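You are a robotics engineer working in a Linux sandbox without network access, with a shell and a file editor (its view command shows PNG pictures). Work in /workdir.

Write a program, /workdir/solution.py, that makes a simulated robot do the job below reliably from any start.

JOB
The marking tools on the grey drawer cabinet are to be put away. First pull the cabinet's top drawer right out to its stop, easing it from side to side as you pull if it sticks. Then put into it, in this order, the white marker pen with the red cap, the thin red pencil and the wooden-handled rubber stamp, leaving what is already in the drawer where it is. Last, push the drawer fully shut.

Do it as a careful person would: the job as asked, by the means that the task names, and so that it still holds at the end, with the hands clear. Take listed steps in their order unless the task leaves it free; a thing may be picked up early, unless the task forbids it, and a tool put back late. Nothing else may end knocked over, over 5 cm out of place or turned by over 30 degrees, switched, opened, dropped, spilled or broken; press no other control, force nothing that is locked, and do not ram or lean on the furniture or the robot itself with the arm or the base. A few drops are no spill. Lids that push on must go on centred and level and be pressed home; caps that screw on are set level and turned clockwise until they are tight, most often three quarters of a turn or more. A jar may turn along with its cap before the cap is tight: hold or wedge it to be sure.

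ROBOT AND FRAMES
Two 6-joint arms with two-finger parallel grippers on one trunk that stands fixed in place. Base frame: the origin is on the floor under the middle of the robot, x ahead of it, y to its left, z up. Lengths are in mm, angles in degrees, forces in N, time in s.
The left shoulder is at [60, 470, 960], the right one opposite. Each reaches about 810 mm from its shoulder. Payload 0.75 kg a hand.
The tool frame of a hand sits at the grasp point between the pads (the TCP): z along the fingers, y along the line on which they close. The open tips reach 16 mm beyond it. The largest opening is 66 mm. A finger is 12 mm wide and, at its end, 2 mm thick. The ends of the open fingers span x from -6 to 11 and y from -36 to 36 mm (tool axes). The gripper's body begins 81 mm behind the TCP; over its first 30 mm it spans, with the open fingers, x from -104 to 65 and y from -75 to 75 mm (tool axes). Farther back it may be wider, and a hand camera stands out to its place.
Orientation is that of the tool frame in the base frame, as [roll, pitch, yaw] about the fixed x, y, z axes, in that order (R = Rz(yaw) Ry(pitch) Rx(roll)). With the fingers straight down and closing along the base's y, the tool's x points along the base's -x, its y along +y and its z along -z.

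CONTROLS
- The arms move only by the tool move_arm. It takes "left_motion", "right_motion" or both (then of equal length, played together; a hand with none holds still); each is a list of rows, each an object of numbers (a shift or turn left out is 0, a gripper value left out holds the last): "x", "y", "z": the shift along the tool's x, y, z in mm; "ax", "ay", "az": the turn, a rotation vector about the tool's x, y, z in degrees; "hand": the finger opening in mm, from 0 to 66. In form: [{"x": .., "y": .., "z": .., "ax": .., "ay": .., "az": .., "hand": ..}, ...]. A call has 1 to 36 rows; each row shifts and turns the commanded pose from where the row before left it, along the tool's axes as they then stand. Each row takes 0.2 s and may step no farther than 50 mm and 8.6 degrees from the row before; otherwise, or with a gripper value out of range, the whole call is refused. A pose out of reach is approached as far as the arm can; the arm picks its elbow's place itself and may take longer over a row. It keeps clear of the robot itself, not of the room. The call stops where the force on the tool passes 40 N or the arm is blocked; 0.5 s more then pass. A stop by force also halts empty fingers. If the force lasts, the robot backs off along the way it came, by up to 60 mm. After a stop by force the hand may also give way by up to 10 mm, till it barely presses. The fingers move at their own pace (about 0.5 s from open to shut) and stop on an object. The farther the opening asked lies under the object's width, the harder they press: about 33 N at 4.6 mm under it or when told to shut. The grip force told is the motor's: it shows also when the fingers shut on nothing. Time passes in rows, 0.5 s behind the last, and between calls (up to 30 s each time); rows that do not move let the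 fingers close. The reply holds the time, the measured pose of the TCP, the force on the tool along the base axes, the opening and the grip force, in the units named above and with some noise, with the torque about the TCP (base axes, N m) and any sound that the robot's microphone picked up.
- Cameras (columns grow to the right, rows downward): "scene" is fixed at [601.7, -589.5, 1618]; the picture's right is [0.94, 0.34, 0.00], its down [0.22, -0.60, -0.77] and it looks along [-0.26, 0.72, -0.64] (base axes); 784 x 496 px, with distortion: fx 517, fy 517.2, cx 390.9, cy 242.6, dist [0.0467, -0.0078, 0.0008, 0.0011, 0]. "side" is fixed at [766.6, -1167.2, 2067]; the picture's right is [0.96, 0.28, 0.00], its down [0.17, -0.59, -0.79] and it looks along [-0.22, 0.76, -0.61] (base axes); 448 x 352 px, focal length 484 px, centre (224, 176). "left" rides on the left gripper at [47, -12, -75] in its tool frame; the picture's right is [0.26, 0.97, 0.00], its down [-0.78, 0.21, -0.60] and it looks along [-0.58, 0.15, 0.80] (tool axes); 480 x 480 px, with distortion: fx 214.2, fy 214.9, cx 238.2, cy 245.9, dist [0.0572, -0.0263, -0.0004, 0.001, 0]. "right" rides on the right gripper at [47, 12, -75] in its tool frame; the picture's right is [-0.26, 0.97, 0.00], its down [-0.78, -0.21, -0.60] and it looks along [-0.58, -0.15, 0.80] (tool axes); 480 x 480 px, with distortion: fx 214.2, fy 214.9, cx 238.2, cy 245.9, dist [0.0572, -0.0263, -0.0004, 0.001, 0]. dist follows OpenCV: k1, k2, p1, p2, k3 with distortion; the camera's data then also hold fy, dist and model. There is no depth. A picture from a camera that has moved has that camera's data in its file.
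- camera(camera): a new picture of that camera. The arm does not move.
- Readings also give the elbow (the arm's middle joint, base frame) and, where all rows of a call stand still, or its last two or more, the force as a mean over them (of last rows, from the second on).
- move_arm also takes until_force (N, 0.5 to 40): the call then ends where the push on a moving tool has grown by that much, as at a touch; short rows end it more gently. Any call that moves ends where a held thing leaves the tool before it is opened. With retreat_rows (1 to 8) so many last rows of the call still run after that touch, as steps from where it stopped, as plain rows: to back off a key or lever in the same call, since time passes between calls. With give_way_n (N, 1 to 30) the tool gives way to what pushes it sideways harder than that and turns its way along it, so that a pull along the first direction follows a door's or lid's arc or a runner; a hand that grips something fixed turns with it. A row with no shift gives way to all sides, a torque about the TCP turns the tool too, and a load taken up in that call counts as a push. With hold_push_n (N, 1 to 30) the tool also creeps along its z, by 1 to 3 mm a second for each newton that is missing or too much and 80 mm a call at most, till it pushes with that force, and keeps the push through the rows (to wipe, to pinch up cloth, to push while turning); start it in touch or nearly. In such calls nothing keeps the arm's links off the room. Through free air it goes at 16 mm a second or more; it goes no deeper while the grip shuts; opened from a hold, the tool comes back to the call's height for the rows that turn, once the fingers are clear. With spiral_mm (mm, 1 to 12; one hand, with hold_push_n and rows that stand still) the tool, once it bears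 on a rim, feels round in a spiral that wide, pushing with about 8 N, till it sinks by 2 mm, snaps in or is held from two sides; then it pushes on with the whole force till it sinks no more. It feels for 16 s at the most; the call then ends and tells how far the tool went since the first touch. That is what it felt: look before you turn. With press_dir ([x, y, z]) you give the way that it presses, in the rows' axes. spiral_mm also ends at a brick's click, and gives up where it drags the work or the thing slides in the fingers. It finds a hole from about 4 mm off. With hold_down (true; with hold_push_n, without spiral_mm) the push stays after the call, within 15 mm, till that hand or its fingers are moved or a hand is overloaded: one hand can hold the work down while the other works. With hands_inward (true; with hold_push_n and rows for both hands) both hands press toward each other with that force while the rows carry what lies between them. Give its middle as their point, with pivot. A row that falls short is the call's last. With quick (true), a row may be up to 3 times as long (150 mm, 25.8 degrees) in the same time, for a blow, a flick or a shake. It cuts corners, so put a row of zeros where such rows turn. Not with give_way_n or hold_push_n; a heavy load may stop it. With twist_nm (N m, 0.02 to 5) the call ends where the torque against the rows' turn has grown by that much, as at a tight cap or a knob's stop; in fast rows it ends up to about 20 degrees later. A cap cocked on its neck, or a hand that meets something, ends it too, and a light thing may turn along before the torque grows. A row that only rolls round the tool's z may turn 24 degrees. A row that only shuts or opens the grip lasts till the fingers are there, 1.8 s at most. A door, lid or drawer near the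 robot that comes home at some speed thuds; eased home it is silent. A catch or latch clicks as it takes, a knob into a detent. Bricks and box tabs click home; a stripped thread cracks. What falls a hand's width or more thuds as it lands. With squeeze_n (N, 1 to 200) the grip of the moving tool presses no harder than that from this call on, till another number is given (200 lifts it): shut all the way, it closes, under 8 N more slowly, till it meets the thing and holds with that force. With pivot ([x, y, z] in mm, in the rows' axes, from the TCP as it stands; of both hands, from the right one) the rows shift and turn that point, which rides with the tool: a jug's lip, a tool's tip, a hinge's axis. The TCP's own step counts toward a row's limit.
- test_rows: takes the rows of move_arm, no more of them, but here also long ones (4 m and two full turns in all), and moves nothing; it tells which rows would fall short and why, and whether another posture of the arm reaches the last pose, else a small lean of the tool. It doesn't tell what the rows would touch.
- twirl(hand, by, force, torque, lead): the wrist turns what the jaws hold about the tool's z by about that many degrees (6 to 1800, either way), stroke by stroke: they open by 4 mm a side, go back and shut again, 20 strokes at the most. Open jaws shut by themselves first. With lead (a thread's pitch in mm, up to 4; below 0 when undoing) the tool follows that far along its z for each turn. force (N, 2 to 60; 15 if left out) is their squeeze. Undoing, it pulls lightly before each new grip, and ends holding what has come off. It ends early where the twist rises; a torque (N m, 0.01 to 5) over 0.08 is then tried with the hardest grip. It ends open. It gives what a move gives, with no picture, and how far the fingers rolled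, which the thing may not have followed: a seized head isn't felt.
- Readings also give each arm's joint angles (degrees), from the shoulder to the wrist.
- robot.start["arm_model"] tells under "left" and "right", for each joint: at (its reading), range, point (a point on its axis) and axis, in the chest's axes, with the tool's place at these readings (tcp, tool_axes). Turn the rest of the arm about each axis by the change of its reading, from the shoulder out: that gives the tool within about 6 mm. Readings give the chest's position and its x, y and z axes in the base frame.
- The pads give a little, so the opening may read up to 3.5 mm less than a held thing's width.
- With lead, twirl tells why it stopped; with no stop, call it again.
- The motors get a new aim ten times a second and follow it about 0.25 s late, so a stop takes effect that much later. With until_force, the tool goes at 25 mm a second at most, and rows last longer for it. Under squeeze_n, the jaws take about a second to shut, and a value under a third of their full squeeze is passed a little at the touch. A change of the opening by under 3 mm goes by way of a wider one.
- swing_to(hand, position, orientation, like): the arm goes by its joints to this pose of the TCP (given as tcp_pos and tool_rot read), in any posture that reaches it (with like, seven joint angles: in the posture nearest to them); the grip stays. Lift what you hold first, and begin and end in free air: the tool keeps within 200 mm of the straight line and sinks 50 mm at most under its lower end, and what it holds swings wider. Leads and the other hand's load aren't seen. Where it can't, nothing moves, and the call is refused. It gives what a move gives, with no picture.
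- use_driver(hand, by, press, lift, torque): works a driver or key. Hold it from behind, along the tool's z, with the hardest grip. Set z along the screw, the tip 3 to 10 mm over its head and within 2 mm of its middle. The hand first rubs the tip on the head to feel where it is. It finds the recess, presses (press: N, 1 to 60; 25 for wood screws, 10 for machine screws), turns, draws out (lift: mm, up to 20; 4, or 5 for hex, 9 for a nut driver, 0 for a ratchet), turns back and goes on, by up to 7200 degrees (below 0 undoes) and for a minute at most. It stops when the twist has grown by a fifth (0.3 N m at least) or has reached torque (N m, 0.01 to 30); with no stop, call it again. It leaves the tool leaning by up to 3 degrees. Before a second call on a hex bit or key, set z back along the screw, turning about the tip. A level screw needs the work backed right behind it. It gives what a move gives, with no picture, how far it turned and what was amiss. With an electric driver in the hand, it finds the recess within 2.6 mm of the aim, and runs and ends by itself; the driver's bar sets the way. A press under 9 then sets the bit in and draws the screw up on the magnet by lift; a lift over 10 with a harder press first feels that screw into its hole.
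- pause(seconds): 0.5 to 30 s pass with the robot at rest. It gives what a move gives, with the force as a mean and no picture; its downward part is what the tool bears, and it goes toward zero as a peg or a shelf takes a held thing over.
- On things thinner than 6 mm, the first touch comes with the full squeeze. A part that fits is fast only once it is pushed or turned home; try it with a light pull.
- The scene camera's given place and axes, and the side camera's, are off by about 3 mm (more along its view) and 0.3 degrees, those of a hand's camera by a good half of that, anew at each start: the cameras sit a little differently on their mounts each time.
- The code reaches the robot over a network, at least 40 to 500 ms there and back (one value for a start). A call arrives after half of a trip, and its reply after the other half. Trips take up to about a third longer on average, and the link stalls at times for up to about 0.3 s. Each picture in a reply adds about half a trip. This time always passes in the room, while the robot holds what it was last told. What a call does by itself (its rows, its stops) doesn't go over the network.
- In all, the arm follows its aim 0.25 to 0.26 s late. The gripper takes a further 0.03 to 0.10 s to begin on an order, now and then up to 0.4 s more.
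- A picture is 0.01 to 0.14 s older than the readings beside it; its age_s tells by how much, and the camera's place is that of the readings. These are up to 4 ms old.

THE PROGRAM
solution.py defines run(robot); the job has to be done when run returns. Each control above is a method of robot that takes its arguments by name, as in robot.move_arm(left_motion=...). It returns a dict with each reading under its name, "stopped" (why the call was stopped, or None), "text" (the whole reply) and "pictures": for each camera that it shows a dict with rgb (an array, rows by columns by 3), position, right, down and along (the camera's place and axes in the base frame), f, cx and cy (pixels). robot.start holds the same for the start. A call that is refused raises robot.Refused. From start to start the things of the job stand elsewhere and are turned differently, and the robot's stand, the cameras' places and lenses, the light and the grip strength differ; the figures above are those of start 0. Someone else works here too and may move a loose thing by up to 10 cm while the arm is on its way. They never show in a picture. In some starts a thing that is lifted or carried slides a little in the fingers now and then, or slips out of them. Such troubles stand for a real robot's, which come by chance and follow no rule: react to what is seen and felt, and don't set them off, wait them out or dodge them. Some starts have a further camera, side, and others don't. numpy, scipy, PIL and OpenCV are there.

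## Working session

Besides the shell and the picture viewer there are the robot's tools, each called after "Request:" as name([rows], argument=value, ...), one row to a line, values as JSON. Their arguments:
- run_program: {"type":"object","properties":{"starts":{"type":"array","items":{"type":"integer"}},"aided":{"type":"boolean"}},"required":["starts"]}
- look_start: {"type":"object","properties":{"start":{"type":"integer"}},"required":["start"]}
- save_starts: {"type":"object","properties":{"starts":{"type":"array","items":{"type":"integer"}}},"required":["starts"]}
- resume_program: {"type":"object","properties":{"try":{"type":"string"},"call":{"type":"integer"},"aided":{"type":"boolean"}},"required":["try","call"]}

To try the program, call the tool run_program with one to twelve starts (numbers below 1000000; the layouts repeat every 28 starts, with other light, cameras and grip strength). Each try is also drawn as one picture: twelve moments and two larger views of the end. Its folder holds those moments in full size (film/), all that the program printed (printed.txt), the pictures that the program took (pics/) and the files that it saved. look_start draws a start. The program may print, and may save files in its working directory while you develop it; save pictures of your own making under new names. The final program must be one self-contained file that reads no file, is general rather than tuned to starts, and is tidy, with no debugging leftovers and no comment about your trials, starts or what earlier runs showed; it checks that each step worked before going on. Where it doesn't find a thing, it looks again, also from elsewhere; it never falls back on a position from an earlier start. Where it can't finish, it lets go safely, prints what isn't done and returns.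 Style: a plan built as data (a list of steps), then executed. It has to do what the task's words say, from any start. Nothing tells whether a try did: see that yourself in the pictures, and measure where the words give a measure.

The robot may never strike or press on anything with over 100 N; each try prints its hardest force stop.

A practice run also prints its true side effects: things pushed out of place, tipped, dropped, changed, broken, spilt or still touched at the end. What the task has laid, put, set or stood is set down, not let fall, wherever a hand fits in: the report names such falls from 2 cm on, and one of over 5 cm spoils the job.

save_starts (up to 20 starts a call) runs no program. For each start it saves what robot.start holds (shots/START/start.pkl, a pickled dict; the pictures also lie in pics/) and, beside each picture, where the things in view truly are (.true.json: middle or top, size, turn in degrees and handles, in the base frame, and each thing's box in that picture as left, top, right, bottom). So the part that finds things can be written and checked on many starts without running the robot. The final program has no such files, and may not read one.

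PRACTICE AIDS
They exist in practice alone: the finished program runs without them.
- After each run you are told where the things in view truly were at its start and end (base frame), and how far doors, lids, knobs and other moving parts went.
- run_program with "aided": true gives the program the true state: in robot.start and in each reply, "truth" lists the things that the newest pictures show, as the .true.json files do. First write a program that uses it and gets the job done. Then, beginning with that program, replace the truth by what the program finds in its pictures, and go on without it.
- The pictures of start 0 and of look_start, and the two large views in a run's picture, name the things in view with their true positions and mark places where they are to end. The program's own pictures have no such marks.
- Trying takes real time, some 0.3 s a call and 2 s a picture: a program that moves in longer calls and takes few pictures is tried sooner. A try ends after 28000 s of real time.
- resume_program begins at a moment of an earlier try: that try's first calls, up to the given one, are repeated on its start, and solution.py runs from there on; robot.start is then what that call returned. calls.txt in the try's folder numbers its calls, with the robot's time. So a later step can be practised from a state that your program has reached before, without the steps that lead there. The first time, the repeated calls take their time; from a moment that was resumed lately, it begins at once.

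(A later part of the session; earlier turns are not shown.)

```bash
cd /workdir && sed -n 1,520p solution.py
```

```text
"""Put the marker, the pencil and the stamp away in the top drawer of the grey cabinet.

The cabinet's edges are the common reference: the fixed cameras find the cabinet, and each hand
camera measures against those edges how far its hand truly is from the arm's readings.
Lengths are in mm, angles in degrees. Cabinet axes: x to the right along its front, y from its
front to its back, z up from the floor.
"""
import re
from contextlib import suppress
from dataclasses import dataclass, replace
from itertools import product

import cv2
import numpy as np
from scipy import ndimage, optimize
from scipy.sparse import csgraph
from scipy.spatial.transform import Rotation

# ---------------------------------------------------------------- the cabinet and the tools

HALF_WIDTH, DEPTH, TOP, PANEL = 210.0, 450.0, 950.0, 22.0
FRONT_TOP, DRAWER_PITCH, FRONT_THICK = 929.0, 113.1, 15.0
TRAVEL = 365.0
FLOOR, RIM, INSIDE_HALF, INSIDE_DEPTH = 828.0, 900.0, 170.0, 392.0
BOW_HEIGHT, BOW_HALF, BOW_OUT = 874.0, 56.0, 41.5

UP = np.array([0.0, 0.0, 1.0])


class Trouble(Exception):
    """A step could not be done."""


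class NoRoom(Trouble):
    """No way was found to grip a tool or to set it down."""


class Lost(Trouble):
    """A tool showed in none of the views."""


# ---------------------------------------------------------------- geometry

def unit(v):
    v = np.asarray(v, float)
    return v / np.linalg.norm(v, axis=-1, keepdims=True)


def dot(a, b):
    return (a * b).sum(-1)


def turn(vector):
    """Rotation matrices for rotation vectors."""
    return Rotation.from_rotvec(np.asarray(vector, float), degrees=True).as_matrix()


def turn_vector(R):
    return Rotation.from_matrix(R).as_rotvec(degrees=True)


def heading(angle):
    """Level unit vectors at these angles from x."""
    a = np.radians(angle)
    return np.stack([np.cos(a), np.sin(a), np.zeros_like(a)], -1)


def tool_axes(z, y):
    """Tool orientations with the fingers along z, closing as nearly as may be along y."""
    z = unit(z)
    y = unit(y - dot(y, z)[..., None] * z)
    return np.stack([np.cross(y, z), y, z], -1)


def inverse(R):
    return np.swapaxes(R, -1, -2)


@dataclass
class Pose:
    """One pose or a stack of them."""
    p: np.ndarray
    R: np.ndarray

    def __getitem__(self, index):
        return Pose(self.p[index], self.R[index])

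    def __matmul__(self, other):
        return Pose(self.p + (self.R @ other.p[..., None])[..., 0], self.R @ other.R)

    def inverse(self):
        return Pose(-(inverse(self.R) @ self.p[..., None])[..., 0], inverse(self.R))

    def place(self, points):
        return self.p[..., None, :] + np.asarray(points, float) @ inverse(self.R)

    def local(self, points):
        return (points - self.p) @ self.R

    def shifted(self, by):
        return Pose(self.p + by, self.R)

    def backed(self, by):
        return Pose(self.p - by * self.R[..., 2], self.R)


BASE = Pose(np.zeros(3), np.eye(3))


class Box:
    def __init__(self, low, high, frame=BASE):
        low, high = np.array(low, float), np.array(high, float)
        self.frame = frame.shifted(frame.R @ (low + high) / 2)
        self.half = np.abs(high - low) / 2

    def distance(self, points):
        d = np.abs(self.frame.local(points)) - self.half
        x, y, z = np.moveaxis(d, -1, 0)
        outside = np.maximum(d, 0)
        return np.sqrt(dot(outside, outside)) + np.minimum(np.maximum(np.maximum(x, y), z), 0)

    def hides(self, eye, points):
        """Whether the box stands between the eye and each point."""
        eye = self.frame.local(eye)
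        ray = self.frame.local(points) - eye
        ray = np.where(np.abs(ray) < 1e-6, 1e-6, ray)
        a, b = (1 - self.half - eye) / ray, (self.half - 1 - eye) / ray
        enter, leave = np.minimum(a, b).max(-1), np.maximum(a, b).min(-1)
        return (enter < leave) & (enter < 1) & (leave > 0)


def clearance(points, boxes, enough=80.0):
    """Least distance, up to `enough`, from each set of points (last but one axis) to the boxes."""
    sets = points.reshape(-1, *points.shape[-2:])
    middle = sets.mean(1)
    radius = np.linalg.norm(sets - middle[:, None], axis=-1).max(1, initial=0)
    least = np.full(len(sets), enough)
    for box in boxes:
        near = box.distance(middle) - radius < least
        least[near] = np.minimum(least[near], box.distance(sets[near]).min(-1, initial=enough))
    return least.reshape(points.shape[:-2])


def options(*choices):
    """Every combination of the choices, as one array for each."""
    return np.array(list(product(*choices)), float).reshape(-1, len(choices)).T


def pinch(places, along, tilt, lean, flip):
    """Tool poses that close across a level line: from above, tilted about the line and leant along it."""
    tilt, lean = np.radians(tilt)[:, None], np.radians(lean)[:, None]
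    z = (np.cross(UP, along) * np.sin(tilt) - UP * np.cos(tilt)) * np.cos(lean) + along * np.sin(lean)
    return Pose(places, tool_axes(z, np.cross(z, along) * flip[:, None]))


def box_frame(low, high, step=14):
    """Points along the twelve edges of a box."""
    ticks = [np.linspace(a, b, int(np.ceil((b - a) / step)) + 1) for a, b in zip(low, high)]
    grid = np.stack(np.meshgrid(*ticks), -1).reshape(-1, 3)
    return grid[((grid == low) | (grid == high)).sum(1) >= 2]


def bow_point(x):
    """Centre line of the top drawer's handle with the drawer shut."""
    x = np.asarray(x, float)
    y = -BOW_OUT * (1 - np.minimum(np.abs(x) / BOW_HALF, 1) ** 3.2) ** (1 / 2.2)
    return np.stack([x, y, np.full_like(x, BOW_HEIGHT)], -1)


# ---------------------------------------------------------------- the arm and its gripper

JOINT_LOW = np.array([-160.0, 9, 25, -165, 14, -165])
JOINT_HIGH = np.array([160.0, 150, 150, 165, 121, 165])
JOINT_LEVER = np.array([8.0, 8, 6, 2, 3, 1.5])      # mm that the hand sweeps per degree, roughly
TIP, WIDE_OPEN = 16.0, 66.0
LINK_RADIUS = 38.0
GRIPPER_BODY = np.vstack([
    box_frame((-20, -75, -104), (25, 75, -76)),
    box_frame((30, -24, -90), (63, 24, -63)),
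    box_frame((-106, -28, -138), (-30, 28, -88), 20),
    box_frame((-30, -32, -225), (30, 32, -104), 25)])


def finger_points(opening):
    """Points on both fingers in tool axes; the first half is one finger."""
    points = []
    for side, back in product((-1, 1), (0, 7, 14, 22, 30, 39, 48, 58, 68, 78, 88)):
        half = 6 + back * 0.33 if back < 75 else 21
        for x, y in product((-half, 0, half), (back * 0.07, min(2 + back * 0.43, 26))):
            points.append((x, side * (opening / 2 + y), TIP - back))
    return np.array(points)


class Linkage:
    """Closed-form kinematics of an arm with its elbow up.

    Its angles: waist, rise of the upper arm, bend of the elbow, roll of the forearm,
    pitch of the wrist and spin of the tool.
    """

    def __init__(self, model, chest):
        shoulder, elbow, wrist = (np.array(model["point"][i], float) for i in (1, 3, 5))
        self.shoulder = chest + shoulder
        self.upper = np.linalg.norm(elbow - shoulder)
        self.fore = np.linalg.norm(wrist - elbow)
        self.hand = np.linalg.norm(np.array(model["tcp"]) - wrist)

    @staticmethod
    def link_axes(waist, rise):
        along = np.stack([np.cos(waist) * np.cos(rise), np.sin(waist) * np.cos(rise), np.sin(rise)], -1)
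        across = np.stack([-np.sin(waist), np.cos(waist), np.zeros_like(waist)], -1)
        return along, across, np.cross(across, along)

    def angles(self, pose):
        y, z = pose.R[..., 1], pose.R[..., 2]
        d = pose.p - self.hand * z - self.shoulder
        span = np.linalg.norm(d, axis=-1)
        waist = np.arctan2(d[..., 1], d[..., 0])
        a, b = self.upper, self.fore
        rise = np.arcsin(d[..., 2] / span) + np.arccos(np.clip((a * a + span ** 2 - b * b) / (2 * a * span), -1, 1))
        bend = np.arccos(np.clip((span ** 2 - a * a - b * b) / (2 * a * b), -1, 1))
        along, across, under = self.link_axes(waist, rise - bend)
        pitch = np.arccos(np.clip(dot(z, along), -1, 1))
        roll = np.arctan2(-dot(z, across), dot(z, under))
        hinge = across * np.cos(roll)[..., None] + under * np.sin(roll)[..., None]
        spin = np.arctan2(dot(np.cross(hinge, y), z), dot(hinge, y))
        return np.degrees(np.stack([waist, rise, bend, roll, pitch, spin], -1))

    def forward(self, angles):
        """The tool's pose, and points along the middle of the links."""
        q = np.moveaxis(np.radians(angles), -1, 0)
        cos, sin = np.cos(q)[..., None], np.sin(q)[..., None]
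        elbow = self.shoulder + self.upper * self.link_axes(q[0], q[1])[0]
        along, across, under = self.link_axes(q[0], q[1] - q[2])
        wrist = elbow + self.fore * along
        hinge = across * cos[3] + under * sin[3]
        z = along * cos[4] + np.cross(hinge, along) * sin[4]
        y = hinge * cos[5] + np.cross(z, hinge) * sin[5]
        t = np.linspace(0, 1, 9)[:, None]
        links = np.concatenate([self.shoulder + (elbow - self.shoulder)[..., None, :] * t[3:],
                                elbow[..., None, :] + (wrist - elbow)[..., None, :] * t], -2)
        return Pose(wrist + self.hand * z, np.stack([np.cross(y, z), y, z], -1)), links

    def slack(self, pose):
        """Degrees left to the nearest joint limit; below zero, the pose is out of reach."""
        q = self.angles(pose)
        return np.minimum(q - JOINT_LOW, JOINT_HIGH - q).min(-1)

    def clearance(self, angles, points, boxes):
        """Least distance from the links and from these points of the tool to the boxes."""
        tool, links = self.forward(angles)
        return np.minimum(clearance(tool.place(points), boxes), clearance(links, boxes) - LINK_RADIUS)

    def boxes(self, pose):
        """The room that the arm takes up."""
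        links = self.forward(self.angles(pose))[1]
        boxes = [Box((-106, -75, -225), (65, 75, -70), pose), Box((-25, -50, -70), (25, 50, TIP), pose)]
        for start, end in ((self.shoulder, links[5]), (links[5], links[-1])):
            frame = Pose(start, tool_axes(end - start, np.cross(UP, links[-1] - self.shoulder)))
            boxes.append(Box((-30, -30, -30), (30, 30, np.linalg.norm(end - start) + 30), frame))
        return boxes

    def waypoints(self, start, goal):
        """Joint angles at the start, at the goal, and scattered round the way between them."""
        nodes = np.array([self.angles(end.shifted(UP * up).backed(back))
                          for up, back, end in product((0, 35, 80, 150), (0, 50), (start, goal))])
        rng = np.random.default_rng(0)
        near, far = (nodes[0] + rng.random((n, 1)) * (nodes[1] - nodes[0]) for n in (160, 200))
        near[:, 5] = nodes[0, 5] + rng.random(len(near)) * (nodes[1, 5] - nodes[0, 5])
        near = self.forward(near)[0].shifted(rng.uniform((-80, -80, 0), (80, 80, 100), (len(near), 3)))
        far += rng.normal(size=far.shape) * rng.random((len(far), 1)) * [30, 30, 30, 45, 40, 45]
        return np.vstack([nodes, self.angles(near), np.clip(far, JOINT_LOW, JOINT_HIGH)])

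    def route(self, start, goal, points, boxes, margin, toll):
        """Joint angles, closely spaced, along the shortest way found that keeps the margin, or None.
        A toll, as a function of the grasp point's place, makes some ways count as longer."""
        nodes = self.waypoints(start, goal)
        room = self.clearance(nodes, points, boxes)
        ends, shortfall = nodes[:2], margin + 2 - room[:2]

        def needed(angles):
            away = np.linalg.norm((angles[:, None] - ends) * JOINT_LEVER, axis=-1)
            return margin - np.maximum(shortfall - 0.1 * away, 0).max(1)

        within = ((nodes >= np.minimum(JOINT_LOW, ends.min(0))) & (nodes <= np.maximum(JOINT_HIGH, ends.max(0)))).all(1)
        nodes = nodes[within & (room > needed(nodes))]
        lengths = np.linalg.norm((nodes[:, None] - nodes) * JOINT_LEVER, axis=-1) + 20
        legs, costs = {}, lengths.copy()
        if toll:
            tolls = toll(self.forward((nodes[:, None] + nodes) / 2)[0].p)
            costs *= 1 + (4 * tolls + np.add.outer(*[np.diag(tolls)] * 2)) / 6
        for _ in range(600):
            before = csgraph.dijkstra(costs, indices=1, return_predecessors=True)[1]
            way = [0]
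            while way[-1] > 1 or len(way) == 1:
                way.append(before[way[-1]])
            if way[-1] < 0:
                break
            for a, b in zip(way, way[1:]):
                if (a, b) not in legs:
                    leg = np.linspace(nodes[a], nodes[b], int(lengths[a, b] / 12) + 2)
                    if (self.clearance(leg, points, boxes) < needed(leg)).any():
                        costs[a, b] = costs[b, a] = np.inf
                        break
                    legs[a, b] = leg
            else:
                return np.vstack([legs[pair] for pair in zip(way, way[1:])])
        return None


# ---------------------------------------------------------------- pictures

class View:
    """A picture with its camera; `seen` marks the pixels that the robot itself doesn't cover."""

    def __init__(self, picture):
        self.rgb = np.asarray(picture["rgb"])
        u, _, vt = np.linalg.svd(np.column_stack([picture["right"], picture["down"], picture["along"]]))
        self.pose = Pose(np.array(picture["position"], float), u @ vt)
        self.lens = np.array([[picture["f"], 0, picture["cx"]],
                              [0, picture.get("fy", picture["f"]), picture["cy"]], [0, 0, 1.0]])
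        self.dist = np.array(picture.get("dist", np.zeros(5)), float)
        self.grey = np.log(self.rgb.astype(np.float32).mean(2) + 12)
        self.seen = np.ones(self.grey.shape, np.uint8)
        self.pivot = None       # the grasp point, if a hand carries the camera

    def project(self, points):
        c = self.pose.local(np.asarray(points, float))
        depth = np.maximum(c[..., 2], 1e-3)
        x, y = c[..., 0] / depth, c[..., 1] / depth
        k1, k2, p1, p2, k3 = self.dist
        r2 = np.minimum(x * x + y * y, 2.6)
        gain = 1 + r2 * (k1 + r2 * (k2 + r2 * k3))
        xc, yc = np.clip(x, -2, 2), np.clip(y, -2, 2)
        u = x * gain + 2 * p1 * xc * yc + p2 * (r2 + 2 * xc * xc)
        v = y * gain + 2 * p2 * xc * yc + p1 * (r2 + 2 * yc * yc)
        return np.stack([u, v], -1) * np.diag(self.lens)[:2] + self.lens[:2, 2]

    def on_level(self, pixels, height):
        """Where the rays through these pixels meet a level plane (NaN where they don't)."""
        flat = cv2.undistortPoints(np.asarray(pixels, float).reshape(-1, 1, 2), self.lens, self.dist)[:, 0]
        rays = np.column_stack([flat, np.ones(len(flat))]) @ self.pose.R.T
        reach = (height - self.pose.p[2]) / rays[:, 2]
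        return self.pose.p + rays * np.where(reach > 0, reach, np.nan)[:, None]

    @staticmethod
    def sample(image, pixels):
        return ndimage.map_coordinates(image, [pixels[..., 1], pixels[..., 0]], order=1)

    def warp(self, image, points):
        """The image as it falls on a two-dimensional grid of points."""
        pixels = np.clip(self.project(points), -1e4, 1e4).astype(np.float32)
        return cv2.remap(image, pixels[..., 0], pixels[..., 1], cv2.INTER_LINEAR)

    def cover(self, points, rim=3):
        hull = cv2.convexHull(np.clip(self.project(points), -3000, 3000).astype(np.int32))
        cv2.fillConvexPoly(self.seen, hull, 0)
        cv2.polylines(self.seen, [hull], True, 0, 2 * rim + 1)


def nudged(pose, change, pivot):
    """The pose shifted by change[:3] and turned by change[3:] about the pivot."""
    R = turn(change[3:])
    return Pose(pivot + R @ (pose.p - pivot) + change[:3], R @ pose.R)


# ---------------------------------------------------------------- matching the cabinet's edges

STEP, SEAM, CREASE = range(3)


@dataclass
class Edge:
    start: tuple
    end: tuple
    kind: int
    face: tuple = None      # it shows only from this side
    slides: bool = False    # it moves with the top drawer


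def cabinet_edges(out):
    """The edges that show with the top drawer pulled out by `out`, in cabinet axes."""
    w, inner, front, top = HALF_WIDTH, HALF_WIDTH - PANEL, (0, -1, 0), (0, 0, 1)
    edges = [Edge((-w, DEPTH, TOP), (w, DEPTH, TOP), STEP), Edge((-w, 0, TOP), (w, 0, TOP), CREASE)]
    is_shut = out < 3
    for s in (-1, 1):
        seam_top = TOP if is_shut else FRONT_TOP - DRAWER_PITCH
        edges += [Edge((s * w, 0, TOP), (s * w, DEPTH, TOP), CREASE),
                  Edge((s * inner, 0, TOP), (s * inner, DEPTH, TOP), SEAM, top),
                  Edge((s * w, 0, TOP), (s * w, 0, 30), CREASE),
                  Edge((s * (inner - 0.8), 0, seam_top), (s * (inner - 0.8), 0, 30), SEAM, front)]
    for k in range(0 if is_shut else 2, 5):
        z = FRONT_TOP - k * DRAWER_PITCH
        edges.append(Edge((-inner, 0, z), (inner, 0, z), SEAM, front))
    if is_shut:
        return edges
    x, high, low = inner - 2, FRONT_TOP - 2, FRONT_TOP - DRAWER_PITCH + 1
    w, near, far = INSIDE_HALF, FRONT_THICK - out, FRONT_THICK + INSIDE_DEPTH - out
    edges += [Edge((-inner, 0, TOP - PANEL), (inner, 0, TOP - PANEL), STEP, front),
              Edge((-x, near, high), (x, near, high), CREASE, top, True),
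              Edge((-x, -out, high), (x, -out, high), CREASE, None, True),
              Edge((-x, -out, low), (x, -out, low), STEP, front, True),
              Edge((-w, near, RIM), (w, near, RIM), STEP, (0, 1, 0), True),
              Edge((-w, far, FLOOR), (w, far, FLOOR), CREASE, top, True)]
    for s in (-1, 1):
        edges += [Edge((s * x, -out, high), (s * x, -out, low), CREASE, front, True),
                  Edge((s * (w + 1), near, RIM), (s * (w + 1), far, RIM), CREASE, top, True),
                  Edge((s * w, near, FLOOR), (s * w, far, FLOOR), CREASE, top, True)]
    return edges


def cabinet_solids(cabinet, out):
    """The cabinet's top and body, and the front, floor and sides of its top drawer."""
    drawer, x = cabinet.shifted(-out * cabinet.R[:, 1]), HALF_WIDTH - PANEL - 2
    low, far = FRONT_TOP - DRAWER_PITCH + 1, FRONT_THICK + INSIDE_DEPTH
    boxes = [Box((-HALF_WIDTH, 0, TOP - PANEL), (HALF_WIDTH, DEPTH, TOP), cabinet),
             Box((-HALF_WIDTH, 0, 0), (HALF_WIDTH, DEPTH, FLOOR), cabinet),
             Box((-x, 0, low), (x, FRONT_THICK, FRONT_TOP - 2), drawer),
             Box((-x, 0, low), (x, far, FLOOR), drawer),
             Box((-x, far, low), (x, far + 30, TOP), drawer)]
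    for s in (-1, 1):
        boxes += [Box((s * (x + 2), 0, 0), (s * HALF_WIDTH, DEPTH, TOP), cabinet),
                  Box((s * INSIDE_HALF, 0, low), (s * (INSIDE_HALF + 4), far, RIM), drawer)]
    return boxes


def edge_samples(view, cabinet, out, gap):
    """Visible points on the edges, about `gap` pixels apart: place, direction, kind, slides."""
    solids = cabinet_solids(cabinet, out)
    rows = [np.zeros((0, 8))]
    for edge in cabinet_edges(out):
        start, end = cabinet.place([edge.start, edge.end])
        length = np.linalg.norm(end - start)
        along = (end - start) / length
        points = start + np.outer(np.arange(5, length - 4, 1.5), along)
        pixels = view.project(points)
        visible = view.sample(view.seen, pixels) > 0
        for solid in solids:
            visible &= ~solid.hides(view.pose.p, points)
        if edge.face is not None:
            visible &= unit(view.pose.p - points) @ (cabinet.R @ edge.face) > 0.17
        if visible.sum() < 2:
            continue
        steps = np.minimum(np.linalg.norm(np.diff(pixels[visible], axis=0), axis=1), gap)
        points = points[visible][np.unique(np.r_[0, np.cumsum(steps)] // gap, return_index=True)[1]]
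        rows.append(np.column_stack([points, np.tile([*along, edge.kind, edge.slides], (len(points), 1))]))
    rows = np.vstack(rows)
    return rows[:, :3], rows[:, 3:6], rows[:, 6].astype(int), rows[:, 7]


def edge_strength(view, points, along, kinds, reach):
    """For each edge point: its normal in the picture, and the edge's strength over the grain
    at every half pixel up to `reach` pixels to either side."""
    pixels = view.project(points)
    tangent = unit(view.project(points + along * 0.5) - pixels + 1e-9)
    normal = tangent[:, ::-1] * [1, -1]
    across = np.arange(-reach - 6, reach + 6.1, 0.5)
    at = (pixels[:, None, None] + across[:, None, None] * normal[:, None, None]
          + np.linspace(-4, 4, 7)[:, None] * tangent[:, None, None])
    profile = ndimage.gaussian_filter1d(view.sample(view.grey, at).mean(2), 1.0, axis=1)
    valid = ndimage.minimum_filter1d(view.sample(view.seen, at[:, :, 3]), 17, axis=1) > 0
    side = {k: np.roll(profile, -k, 1) for k in (-8, -5, -2, 2, 5, 8)}
    near, far = side[2] - side[-2], side[5] + side[8] - side[-5] - side[-8]
    step = np.where(near * far > 0, np.minimum(np.abs(near), 0.6 * np.abs(far)), 0)
    seam = 1.5 * np.maximum(np.minimum(side[5], side[-5]) - profile, 0)
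    ridge = 1.5 * np.maximum(profile - np.maximum(side[5], side[-5]), 0)
    strength = np.choose(kinds[:, None], [step, seam, np.maximum(step, ridge)]) * valid
    grain = max(np.median(np.abs(near)[valid]) if valid.any() else 1.0, 0.004)
    return normal, (strength / grain)[:, 12:-12]


def edge_motion(view, points, normal, pivot, slide):
    """Pixels that each edge point moves across its edge per unit of the camera's shift and turn
    and of the drawer's slide."""
    moves = [-e + 0 * points for e in np.eye(3)]
    moves += [-np.cross(np.radians(e), points - pivot) for e in np.eye(3)] + [slide]
    pixels = view.project(points)
    return np.column_stack([dot(view.project(points + 0.05 * m) - pixels, normal) / 0.05 for m in moves])


def search_alignment(strength, motion, now, prior, spread, rng):
    """Random search, from coarse to fine, for the change that lays most edges on strong ones."""
    reach = (strength.shape[1] - 1) / 4
    merit = strength ** 2 / (strength ** 2 + 25)
    merit -= 0.5 * merit.mean(1, keepdims=True)
    tries = now + rng.normal(size=(6000, len(now))) * prior * spread
    tries[0] = now
    doubt = np.linalg.norm(motion * prior * spread, axis=1).mean()
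    for blur in (b for b in (6, 4, 2.8, 2, 1.4, 1, 0.7) if b <= max(doubt / 2.5, 1)):
        soft = ndimage.gaussian_filter1d(ndimage.maximum_filter1d(merit, int(blur * 2) | 1, axis=1), blur * 1.5, axis=1)
        soft[:, [0, -1]] = 0
        scatter = np.linalg.inv(4 * motion.T @ motion / len(motion) / blur ** 2 + np.diag(12 / (prior * spread) ** 2))
        for _ in range(2):
            bins = np.clip(np.rint(((tries - now) @ motion.T + reach) * 2).astype(int), 0, soft.shape[1] - 1)
            score = soft[np.arange(len(soft)), bins].sum(1) - ((tries / prior) ** 2).sum(1)
            best = tries[np.argsort(-score)[:60]]
            noise = rng.normal(size=(1800, len(now))) @ np.linalg.cholesky(scatter).T
            tries = np.vstack([best, np.repeat(best, 30, 0) + noise])
    return best[0]


def nearest_peaks(strength, window):
    """Offset in pixels and height of the strength's peak next to each edge point."""
    offsets = np.arange(strength.shape[1]) / 2 - (strength.shape[1] - 1) / 4
    rows, last = np.arange(len(strength)), len(offsets) - 2
    k = np.argmax(strength * np.exp(-(offsets / window) ** 2 / 2), 1).clip(1, last)
    k = (k - 1 + np.argmax([strength[rows, k + i] for i in (-1, 0, 1)], 0)).clip(1, last)
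    a, b, c = (strength[rows, k + i] for i in (-1, 0, 1))
    return offsets[k] + 0.5 * np.clip(0.5 * (a - c) / np.minimum(a - 2 * b + c, -1e-6), -1, 1), b


@dataclass
class Fit:
    change: np.ndarray      # shift and turn of the camera about the pivot, slide of the drawer
    doubt: np.ndarray       # their covariance
    matched: int
    share: float
    drawer_share: float

    @property
```

Request:
run_program(starts=[65,45,34,39,30,53], aided=false)

```text
start 65: the program ran to its end; ended at 365 s after 170 calls; force stops 0; side effects: none; picture: runs/023_start65/film.png
truly, at the start (base frame, mm): top decal cabinet drawer middle [600.0, 317.0, 855.0], slid to 0.0 (shut 0.0, open 365.0); marker pen middle [551.0, 283.0, 959.0], turned 90.0 degrees; pencil middle [444.0, 331.0, 954.0], turned 38.0 degrees; rubber stamp middle [443.0, 232.0, 988.0], turned -34.0 degrees; measuring jug middle [410.0, -760.0, 952.0], turned -130.0 degrees; wad of backing paper middle [121.0, -722.0, 898.0], turned -90.0 degrees
truly, at the end (base frame, mm): top decal cabinet drawer middle [600.0, 317.0, 855.0], slid to 0.1 (shut 0.0, open 365.0); marker pen middle [615.0, 469.0, 836.0], turned -163.0 degrees; pencil middle [516.0, 444.0, 832.0], turned 134.0 degrees; rubber stamp middle [497.0, 394.0, 867.0], turned -78.0 degrees; measuring jug middle [410.0, -760.0, 952.0], turned -130.0 degrees; wad of backing paper middle [121.0, -722.0, 898.0], turned -90.0 degrees; large rubber squeegee middle [524.0, 328.0, 831.0], turned -70.0 degrees
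truly, parts that move: top decal cabinet drawer slides from 0 (shut) to 365 (open) mm: 0 at the start, 0 to 365 on the way, 0.1 at the end; second decal cabinet drawer slides from 0 (shut) to 365 (open) mm: 0 at the start, 0 to 0 on the way, 0 at the end; third decal cabinet drawer slides from 0 (shut) to 365 (open) mm: 0 at the start, 0 to 0 on the way, 0 at the end; fourth decal cabinet drawer slides from 0 (shut) to 365 (open) mm: 0 at the start, 0 to 0 on the way, 0 at the end
done: find the cabinet
done: pull the top drawer out to its stop
done: look at the top and into the drawer
done: share out the room in the drawer
done: put the marker pen into the drawer
done: put the pencil into the drawer
done: put the rubber stamp into the drawer
done: push the drawer shut

start 45: the program ran to its end; ended at 351 s after 163 calls; force stops 0; side effects: none; picture: runs/023_start45/film.png
truly, at the start (base frame, mm): top decal cabinet drawer middle [341.0, 861.0, 855.0], slid to 0.0 (shut 0.0, open 365.0); marker pen middle [373.0, 882.0, 959.0], turned 146.0 degrees; pencil middle [124.0, 932.0, 954.0], turned -158.0 degrees; rubber stamp middle [272.0, 793.0, 988.0], turned -105.0 degrees
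truly, at the end (base frame, mm): top decal cabinet drawer middle [341.0, 861.0, 855.0], slid to 0.2 (shut 0.0, open 365.0); marker pen middle [243.0, 932.0, 837.0], turned -150.0 degrees; pencil middle [236.0, 873.0, 832.0], turned -149.0 degrees; rubber stamp middle [212.0, 982.0, 867.0], turned -44.0 degrees
truly, parts that move: top decal cabinet drawer slides from 0 (shut) to 365 (open) mm: 0 at the start, 0 to 365 on the way, 0.2 at the end; second decal cabinet drawer slides from 0 (shut) to 365 (open) mm: 0 at the start, 0 to 0 on the way, 0 at the end; third decal cabinet drawer slides from 0 (shut) to 365 (open) mm: 0 at the start, 0 to 0 on the way, 0 at the end; fourth decal cabinet drawer slides from 0 (shut) to 365 (open) mm: 0 at the start, 0 to 0 on the way, 0 at the end
done: find the cabinet
done: pull the top drawer out to its stop
done: look at the top and into the drawer
done: share out the room in the drawer
done: put the marker pen into the drawer
done: put the pencil into the drawer
done: put the rubber stamp into the drawer
done: push the drawer shut

start 34: the program ran to its end; ended at 324 s after 149 calls; force stops 1, the hardest at 40 N; side effects: none; picture: runs/023_start34/film.png
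truly, at the start (base frame, mm): top decal cabinet drawer middle [550.0, 317.0, 855.0], slid to 0.0 (shut 0.0, open 365.0); marker pen middle [467.0, 408.0, 959.0], turned -71.0 degrees; pencil middle [543.0, 387.0, 954.0], turned -104.0 degrees; rubber stamp middle [417.0, 266.0, 988.0], turned -84.0 degrees; measuring jug middle [360.0, -760.0, 952.0], turned -130.0 degrees; kettle lid middle [575.0, -777.0, 1095.0], turned to -0.0 degrees (shut 0.0, open 82.0); tape dispenser middle [644.0, 500.0, 986.0], turned -90.0 degrees; wad of backing paper middle [71.0, -722.0, 898.0], turned -90.0 degrees; kettle switch middle [466.0, -792.0, 918.0], turned to 0.0 degrees (shut 0.0, open 14.0); second decal cabinet drawer middle [550.0, 317.0, 742.0], slid to 0.0 (shut 0.0, open 365.0)
truly, at the end (base frame, mm): top decal cabinet drawer middle [550.0, 317.0, 855.0], slid to 0.0 (shut 0.0, open 365.0); marker pen middle [548.0, 445.0, 837.0], turned -60.0 degrees; pencil middle [501.0, 427.0, 832.0], turned 120.0 degrees; rubber stamp middle [437.0, 413.0, 867.0], turned -166.0 degrees; measuring jug middle [360.0, -760.0, 952.0], turned -130.0 degrees; large rubber squeegee middle [474.0, 328.0, 831.0], turned -70.0 degrees; tape dispenser middle [644.0, 500.0, 986.0], turned -90.0 degrees; kettle lid middle [575.0, -777.0, 1095.0], turned to -0.0 degrees (shut 0.0, open 82.0); wad of backing paper middle [71.0, -722.0, 898.0], turned -90.0 degrees; kettle switch middle [466.0, -792.0, 918.0], turned to 0.0 degrees (shut 0.0, open 14.0)
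truly, parts that move: top decal cabinet drawer slides from 0 (shut) to 365 (open) mm: 0 at the start, 0 to 365 on the way, 0 at the end; kettle lid turns from 0 (shut) to 82 (open) degrees: -0 at the start, -0 to -0 on the way, -0 at the end; kettle switch turns from 0 (shut) to 14 (open) degrees: 0 at the start, 0 to 0 on the way, 0 at the end; second decal cabinet drawer slides from 0 (shut) to 365 (open) mm: 0 at the start, 0 to 0 on the way, 0 at the end; third decal cabinet drawer slides from 0 (shut) to 365 (open) mm: 0 at the start, 0 to 0 on the way, 0 at the end; fourth decal cabinet drawer slides from 0 (shut) to 365 (open) mm: 0 at the start, 0 to 0 on the way, 0 at the end
done: find the cabinet
done: pull the top drawer out to its stop
done: look at the top and into the drawer
done: share out the room in the drawer
done: put the marker pen into the drawer
done: put the pencil into the drawer
done: put the rubber stamp into the drawer
done: push the drawer shut

start 39: the program ran to its end; ended at 366 s after 155 calls; force stops 1, the hardest at 40 N; side effects: none; picture: runs/023_start39/film.png
truly, at the start (base frame, mm): top decal cabinet drawer middle [550.0, 317.0, 855.0], slid to 0.0 (shut 0.0, open 365.0); marker pen middle [590.0, 265.0, 959.0], turned -60.0 degrees; pencil middle [499.0, 353.0, 954.0], turned 74.0 degrees; rubber stamp middle [408.0, 257.0, 988.0], turned -154.0 degrees
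truly, at the end (base frame, mm): top decal cabinet drawer middle [550.0, 317.0, 855.0], slid to -0.0 (shut 0.0, open 365.0); marker pen middle [543.0, 434.0, 837.0], turned -29.0 degrees; pencil middle [499.0, 395.0, 832.0], turned 152.0 degrees; rubber stamp middle [437.0, 495.0, 867.0], turned -44.0 degrees; measuring jug middle [360.0, -760.0, 952.0], turned -130.0 degrees; kettle lid middle [575.0, -777.0, 1095.0], turned to -0.0 degrees (shut 0.0, open 82.0); large rubber squeegee middle [474.0, 328.0, 831.0], turned -70.0 degrees; tape dispenser middle [680.0, 570.0, 986.0], turned -90.0 degrees
truly, parts that move: top decal cabinet drawer slides from 0 (shut) to 365 (open) mm: 0 at the start, 0 to 365 on the way, -0 at the end; second decal cabinet drawer slides from 0 (shut) to 365 (open) mm: 0 at the start, 0 to 0 on the way, 0 at the end; third decal cabinet drawer slides from 0 (shut) to 365 (open) mm: 0 at the start, 0 to 0 on the way, 0 at the end; fourth decal cabinet drawer slides from 0 (shut) to 365 (open) mm: 0 at the start, 0 to 0 on the way, 0 at the end; kettle lid turns from 0 (shut) to 82 (open) degrees: -0 at the start, -0 to -0 on the way, -0 at the end
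done: find the cabinet
the fingers missed the handle
done: pull the top drawer out to its stop
done: look at the top and into the drawer
done: share out the room in the drawer
done: put the marker pen into the drawer
done: put the pencil into the drawer
done: put the rubber stamp into the drawer
done: push the drawer shut

start 30: the program ran to its end; ended at 341 s after 162 calls; force stops 1, the hardest at 40 N; side effects: none; picture: runs/023_start30/film.png
truly, at the start (base frame, mm): top decal cabinet drawer middle [500.0, 317.0, 855.0], slid to 0.0 (shut 0.0, open 365.0); marker pen middle [446.0, 325.0, 959.0], turned -120.0 degrees; pencil middle [354.0, 265.0, 954.0], turned 86.0 degrees; rubber stamp middle [311.0, 240.0, 988.0], turned 81.0 degrees; measuring jug middle [310.0, -760.0, 952.0], turned -130.0 degrees; kettle lid middle [525.0, -777.0, 1095.0], turned to -0.0 degrees (shut 0.0, open 82.0); tape dispenser middle [596.0, 500.0, 986.0], turned -90.0 degrees; kettle switch middle [416.0, -792.0, 918.0], turned to 0.0 degrees (shut 0.0, open 14.0); second decal cabinet drawer middle [500.0, 317.0, 742.0], slid to 0.0 (shut 0.0, open 365.0); kettle middle [515.0, -803.0, 994.0], turned -110.0 degrees
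truly, at the end (base frame, mm): top decal cabinet drawer middle [500.0, 317.0, 855.0], slid to -0.0 (shut 0.0, open 365.0); marker pen middle [500.0, 444.0, 837.0], turned 122.0 degrees; pencil middle [447.0, 415.0, 832.0], turned 135.0 degrees; rubber stamp middle [387.0, 414.0, 867.0], turned -45.0 degrees; measuring jug middle [310.0, -760.0, 952.0], turned -130.0 degrees; tape dispenser middle [596.0, 500.0, 986.0], turned -90.0 degrees; kettle lid middle [525.0, -777.0, 1095.0], turned to -0.0 degrees (shut 0.0, open 82.0); large rubber squeegee middle [424.0, 328.0, 831.0], turned -70.0 degrees; kettle switch middle [416.0, -792.0, 918.0], turned to 0.0 degrees (shut 0.0, open 14.0); kettle middle [515.0, -803.0, 994.0], turned -110.0 degrees
truly, parts that move: top decal cabinet drawer slides from 0 (shut) to 365 (open) mm: 0 at the start, 0 to 365 on the way, -0 at the end; kettle lid turns from 0 (shut) to 82 (open) degrees: -0 at the start, -0 to -0 on the way, -0 at the end; kettle switch turns from 0 (shut) to 14 (open) degrees: 0 at the start, 0 to 0 on the way, 0 at the end; second decal cabinet drawer slides from 0 (shut) to 365 (open) mm: 0 at the start, 0 to 0 on the way, 0 at the end; third decal cabinet drawer slides from 0 (shut) to 365 (open) mm: 0 at the start, 0 to 0 on the way, 0 at the end; fourth decal cabinet drawer slides from 0 (shut) to 365 (open) mm: 0 at the start, 0 to 0 on the way, 0 at the end
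done: find the cabinet
the fingers missed the handle
done: pull the top drawer out to its stop
done: look at the top and into the drawer
done: share out the room in the drawer
done: put the marker pen into the drawer
done: put the pencil into the drawer
done: put the rubber stamp into the drawer
done: push the drawer shut

start 53: the program ran to its end; ended at 342 s after 139 calls; force stops 1, the hardest at 40 N; side effects: none; picture: runs/023_start53/film.png
truly, at the start (base frame, mm): top decal cabinet drawer middle [500.0, 317.0, 855.0], slid to 0.0 (shut 0.0, open 365.0); marker pen middle [556.0, 299.0, 959.0], turned 84.0 degrees; pencil middle [391.0, 542.0, 954.0], turned -136.0 degrees; rubber stamp middle [312.0, 221.0, 988.0], turned 127.0 degrees; measuring jug middle [310.0, -760.0, 952.0], turned -130.0 degrees; kettle lid middle [525.0, -777.0, 1095.0], turned to -0.0 degrees (shut 0.0, open 82.0); kettle middle [515.0, -803.0, 994.0], turned -110.0 degrees
truly, at the end (base frame, mm): top decal cabinet drawer middle [500.0, 317.0, 855.0], slid to 0.0 (shut 0.0, open 365.0); marker pen middle [436.0, 499.0, 838.0], turned -166.0 degrees; pencil middle [452.0, 435.0, 832.0], turned -164.0 degrees; rubber stamp middle [434.0, 391.0, 867.0], turned 18.0 degrees; measuring jug middle [310.0, -760.0, 952.0], turned -130.0 degrees; large rubber squeegee middle [424.0, 328.0, 831.0], turned -70.0 degrees; kettle lid middle [525.0, -777.0, 1095.0], turned to -0.0 degrees (shut 0.0, open 82.0); tape dispenser middle [630.0, 529.0, 986.0], turned -90.0 degrees; wad of backing paper middle [21.0, -722.0, 898.0], turned -90.0 degrees
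truly, parts that move: top decal cabinet drawer slides from 0 (shut) to 365 (open) mm: 0 at the start, 0 to 365 on the way, 0 at the end; kettle lid turns from 0 (shut) to 82 (open) degrees: -0 at the start, -0 to -0 on the way, -0 at the end; second decal cabinet drawer slides from 0 (shut) to 365 (open) mm: 0 at the start, 0 to 0 on the way, 0 at the end; third decal cabinet drawer slides from 0 (shut) to 365 (open) mm: 0 at the start, 0 to 0 on the way, 0 at the end; fourth decal cabinet drawer slides from 0 (shut) to 365 (open) mm: 0 at the start, 0 to 0 on the way, 0 at the end
done: find the cabinet
done: pull the top drawer out to its stop
done: look at the top and into the drawer
done: share out the room in the drawer
done: put the marker pen into the drawer
done: put the pencil into the drawer
done: put the rubber stamp into the drawer
done: push the drawer shut
```

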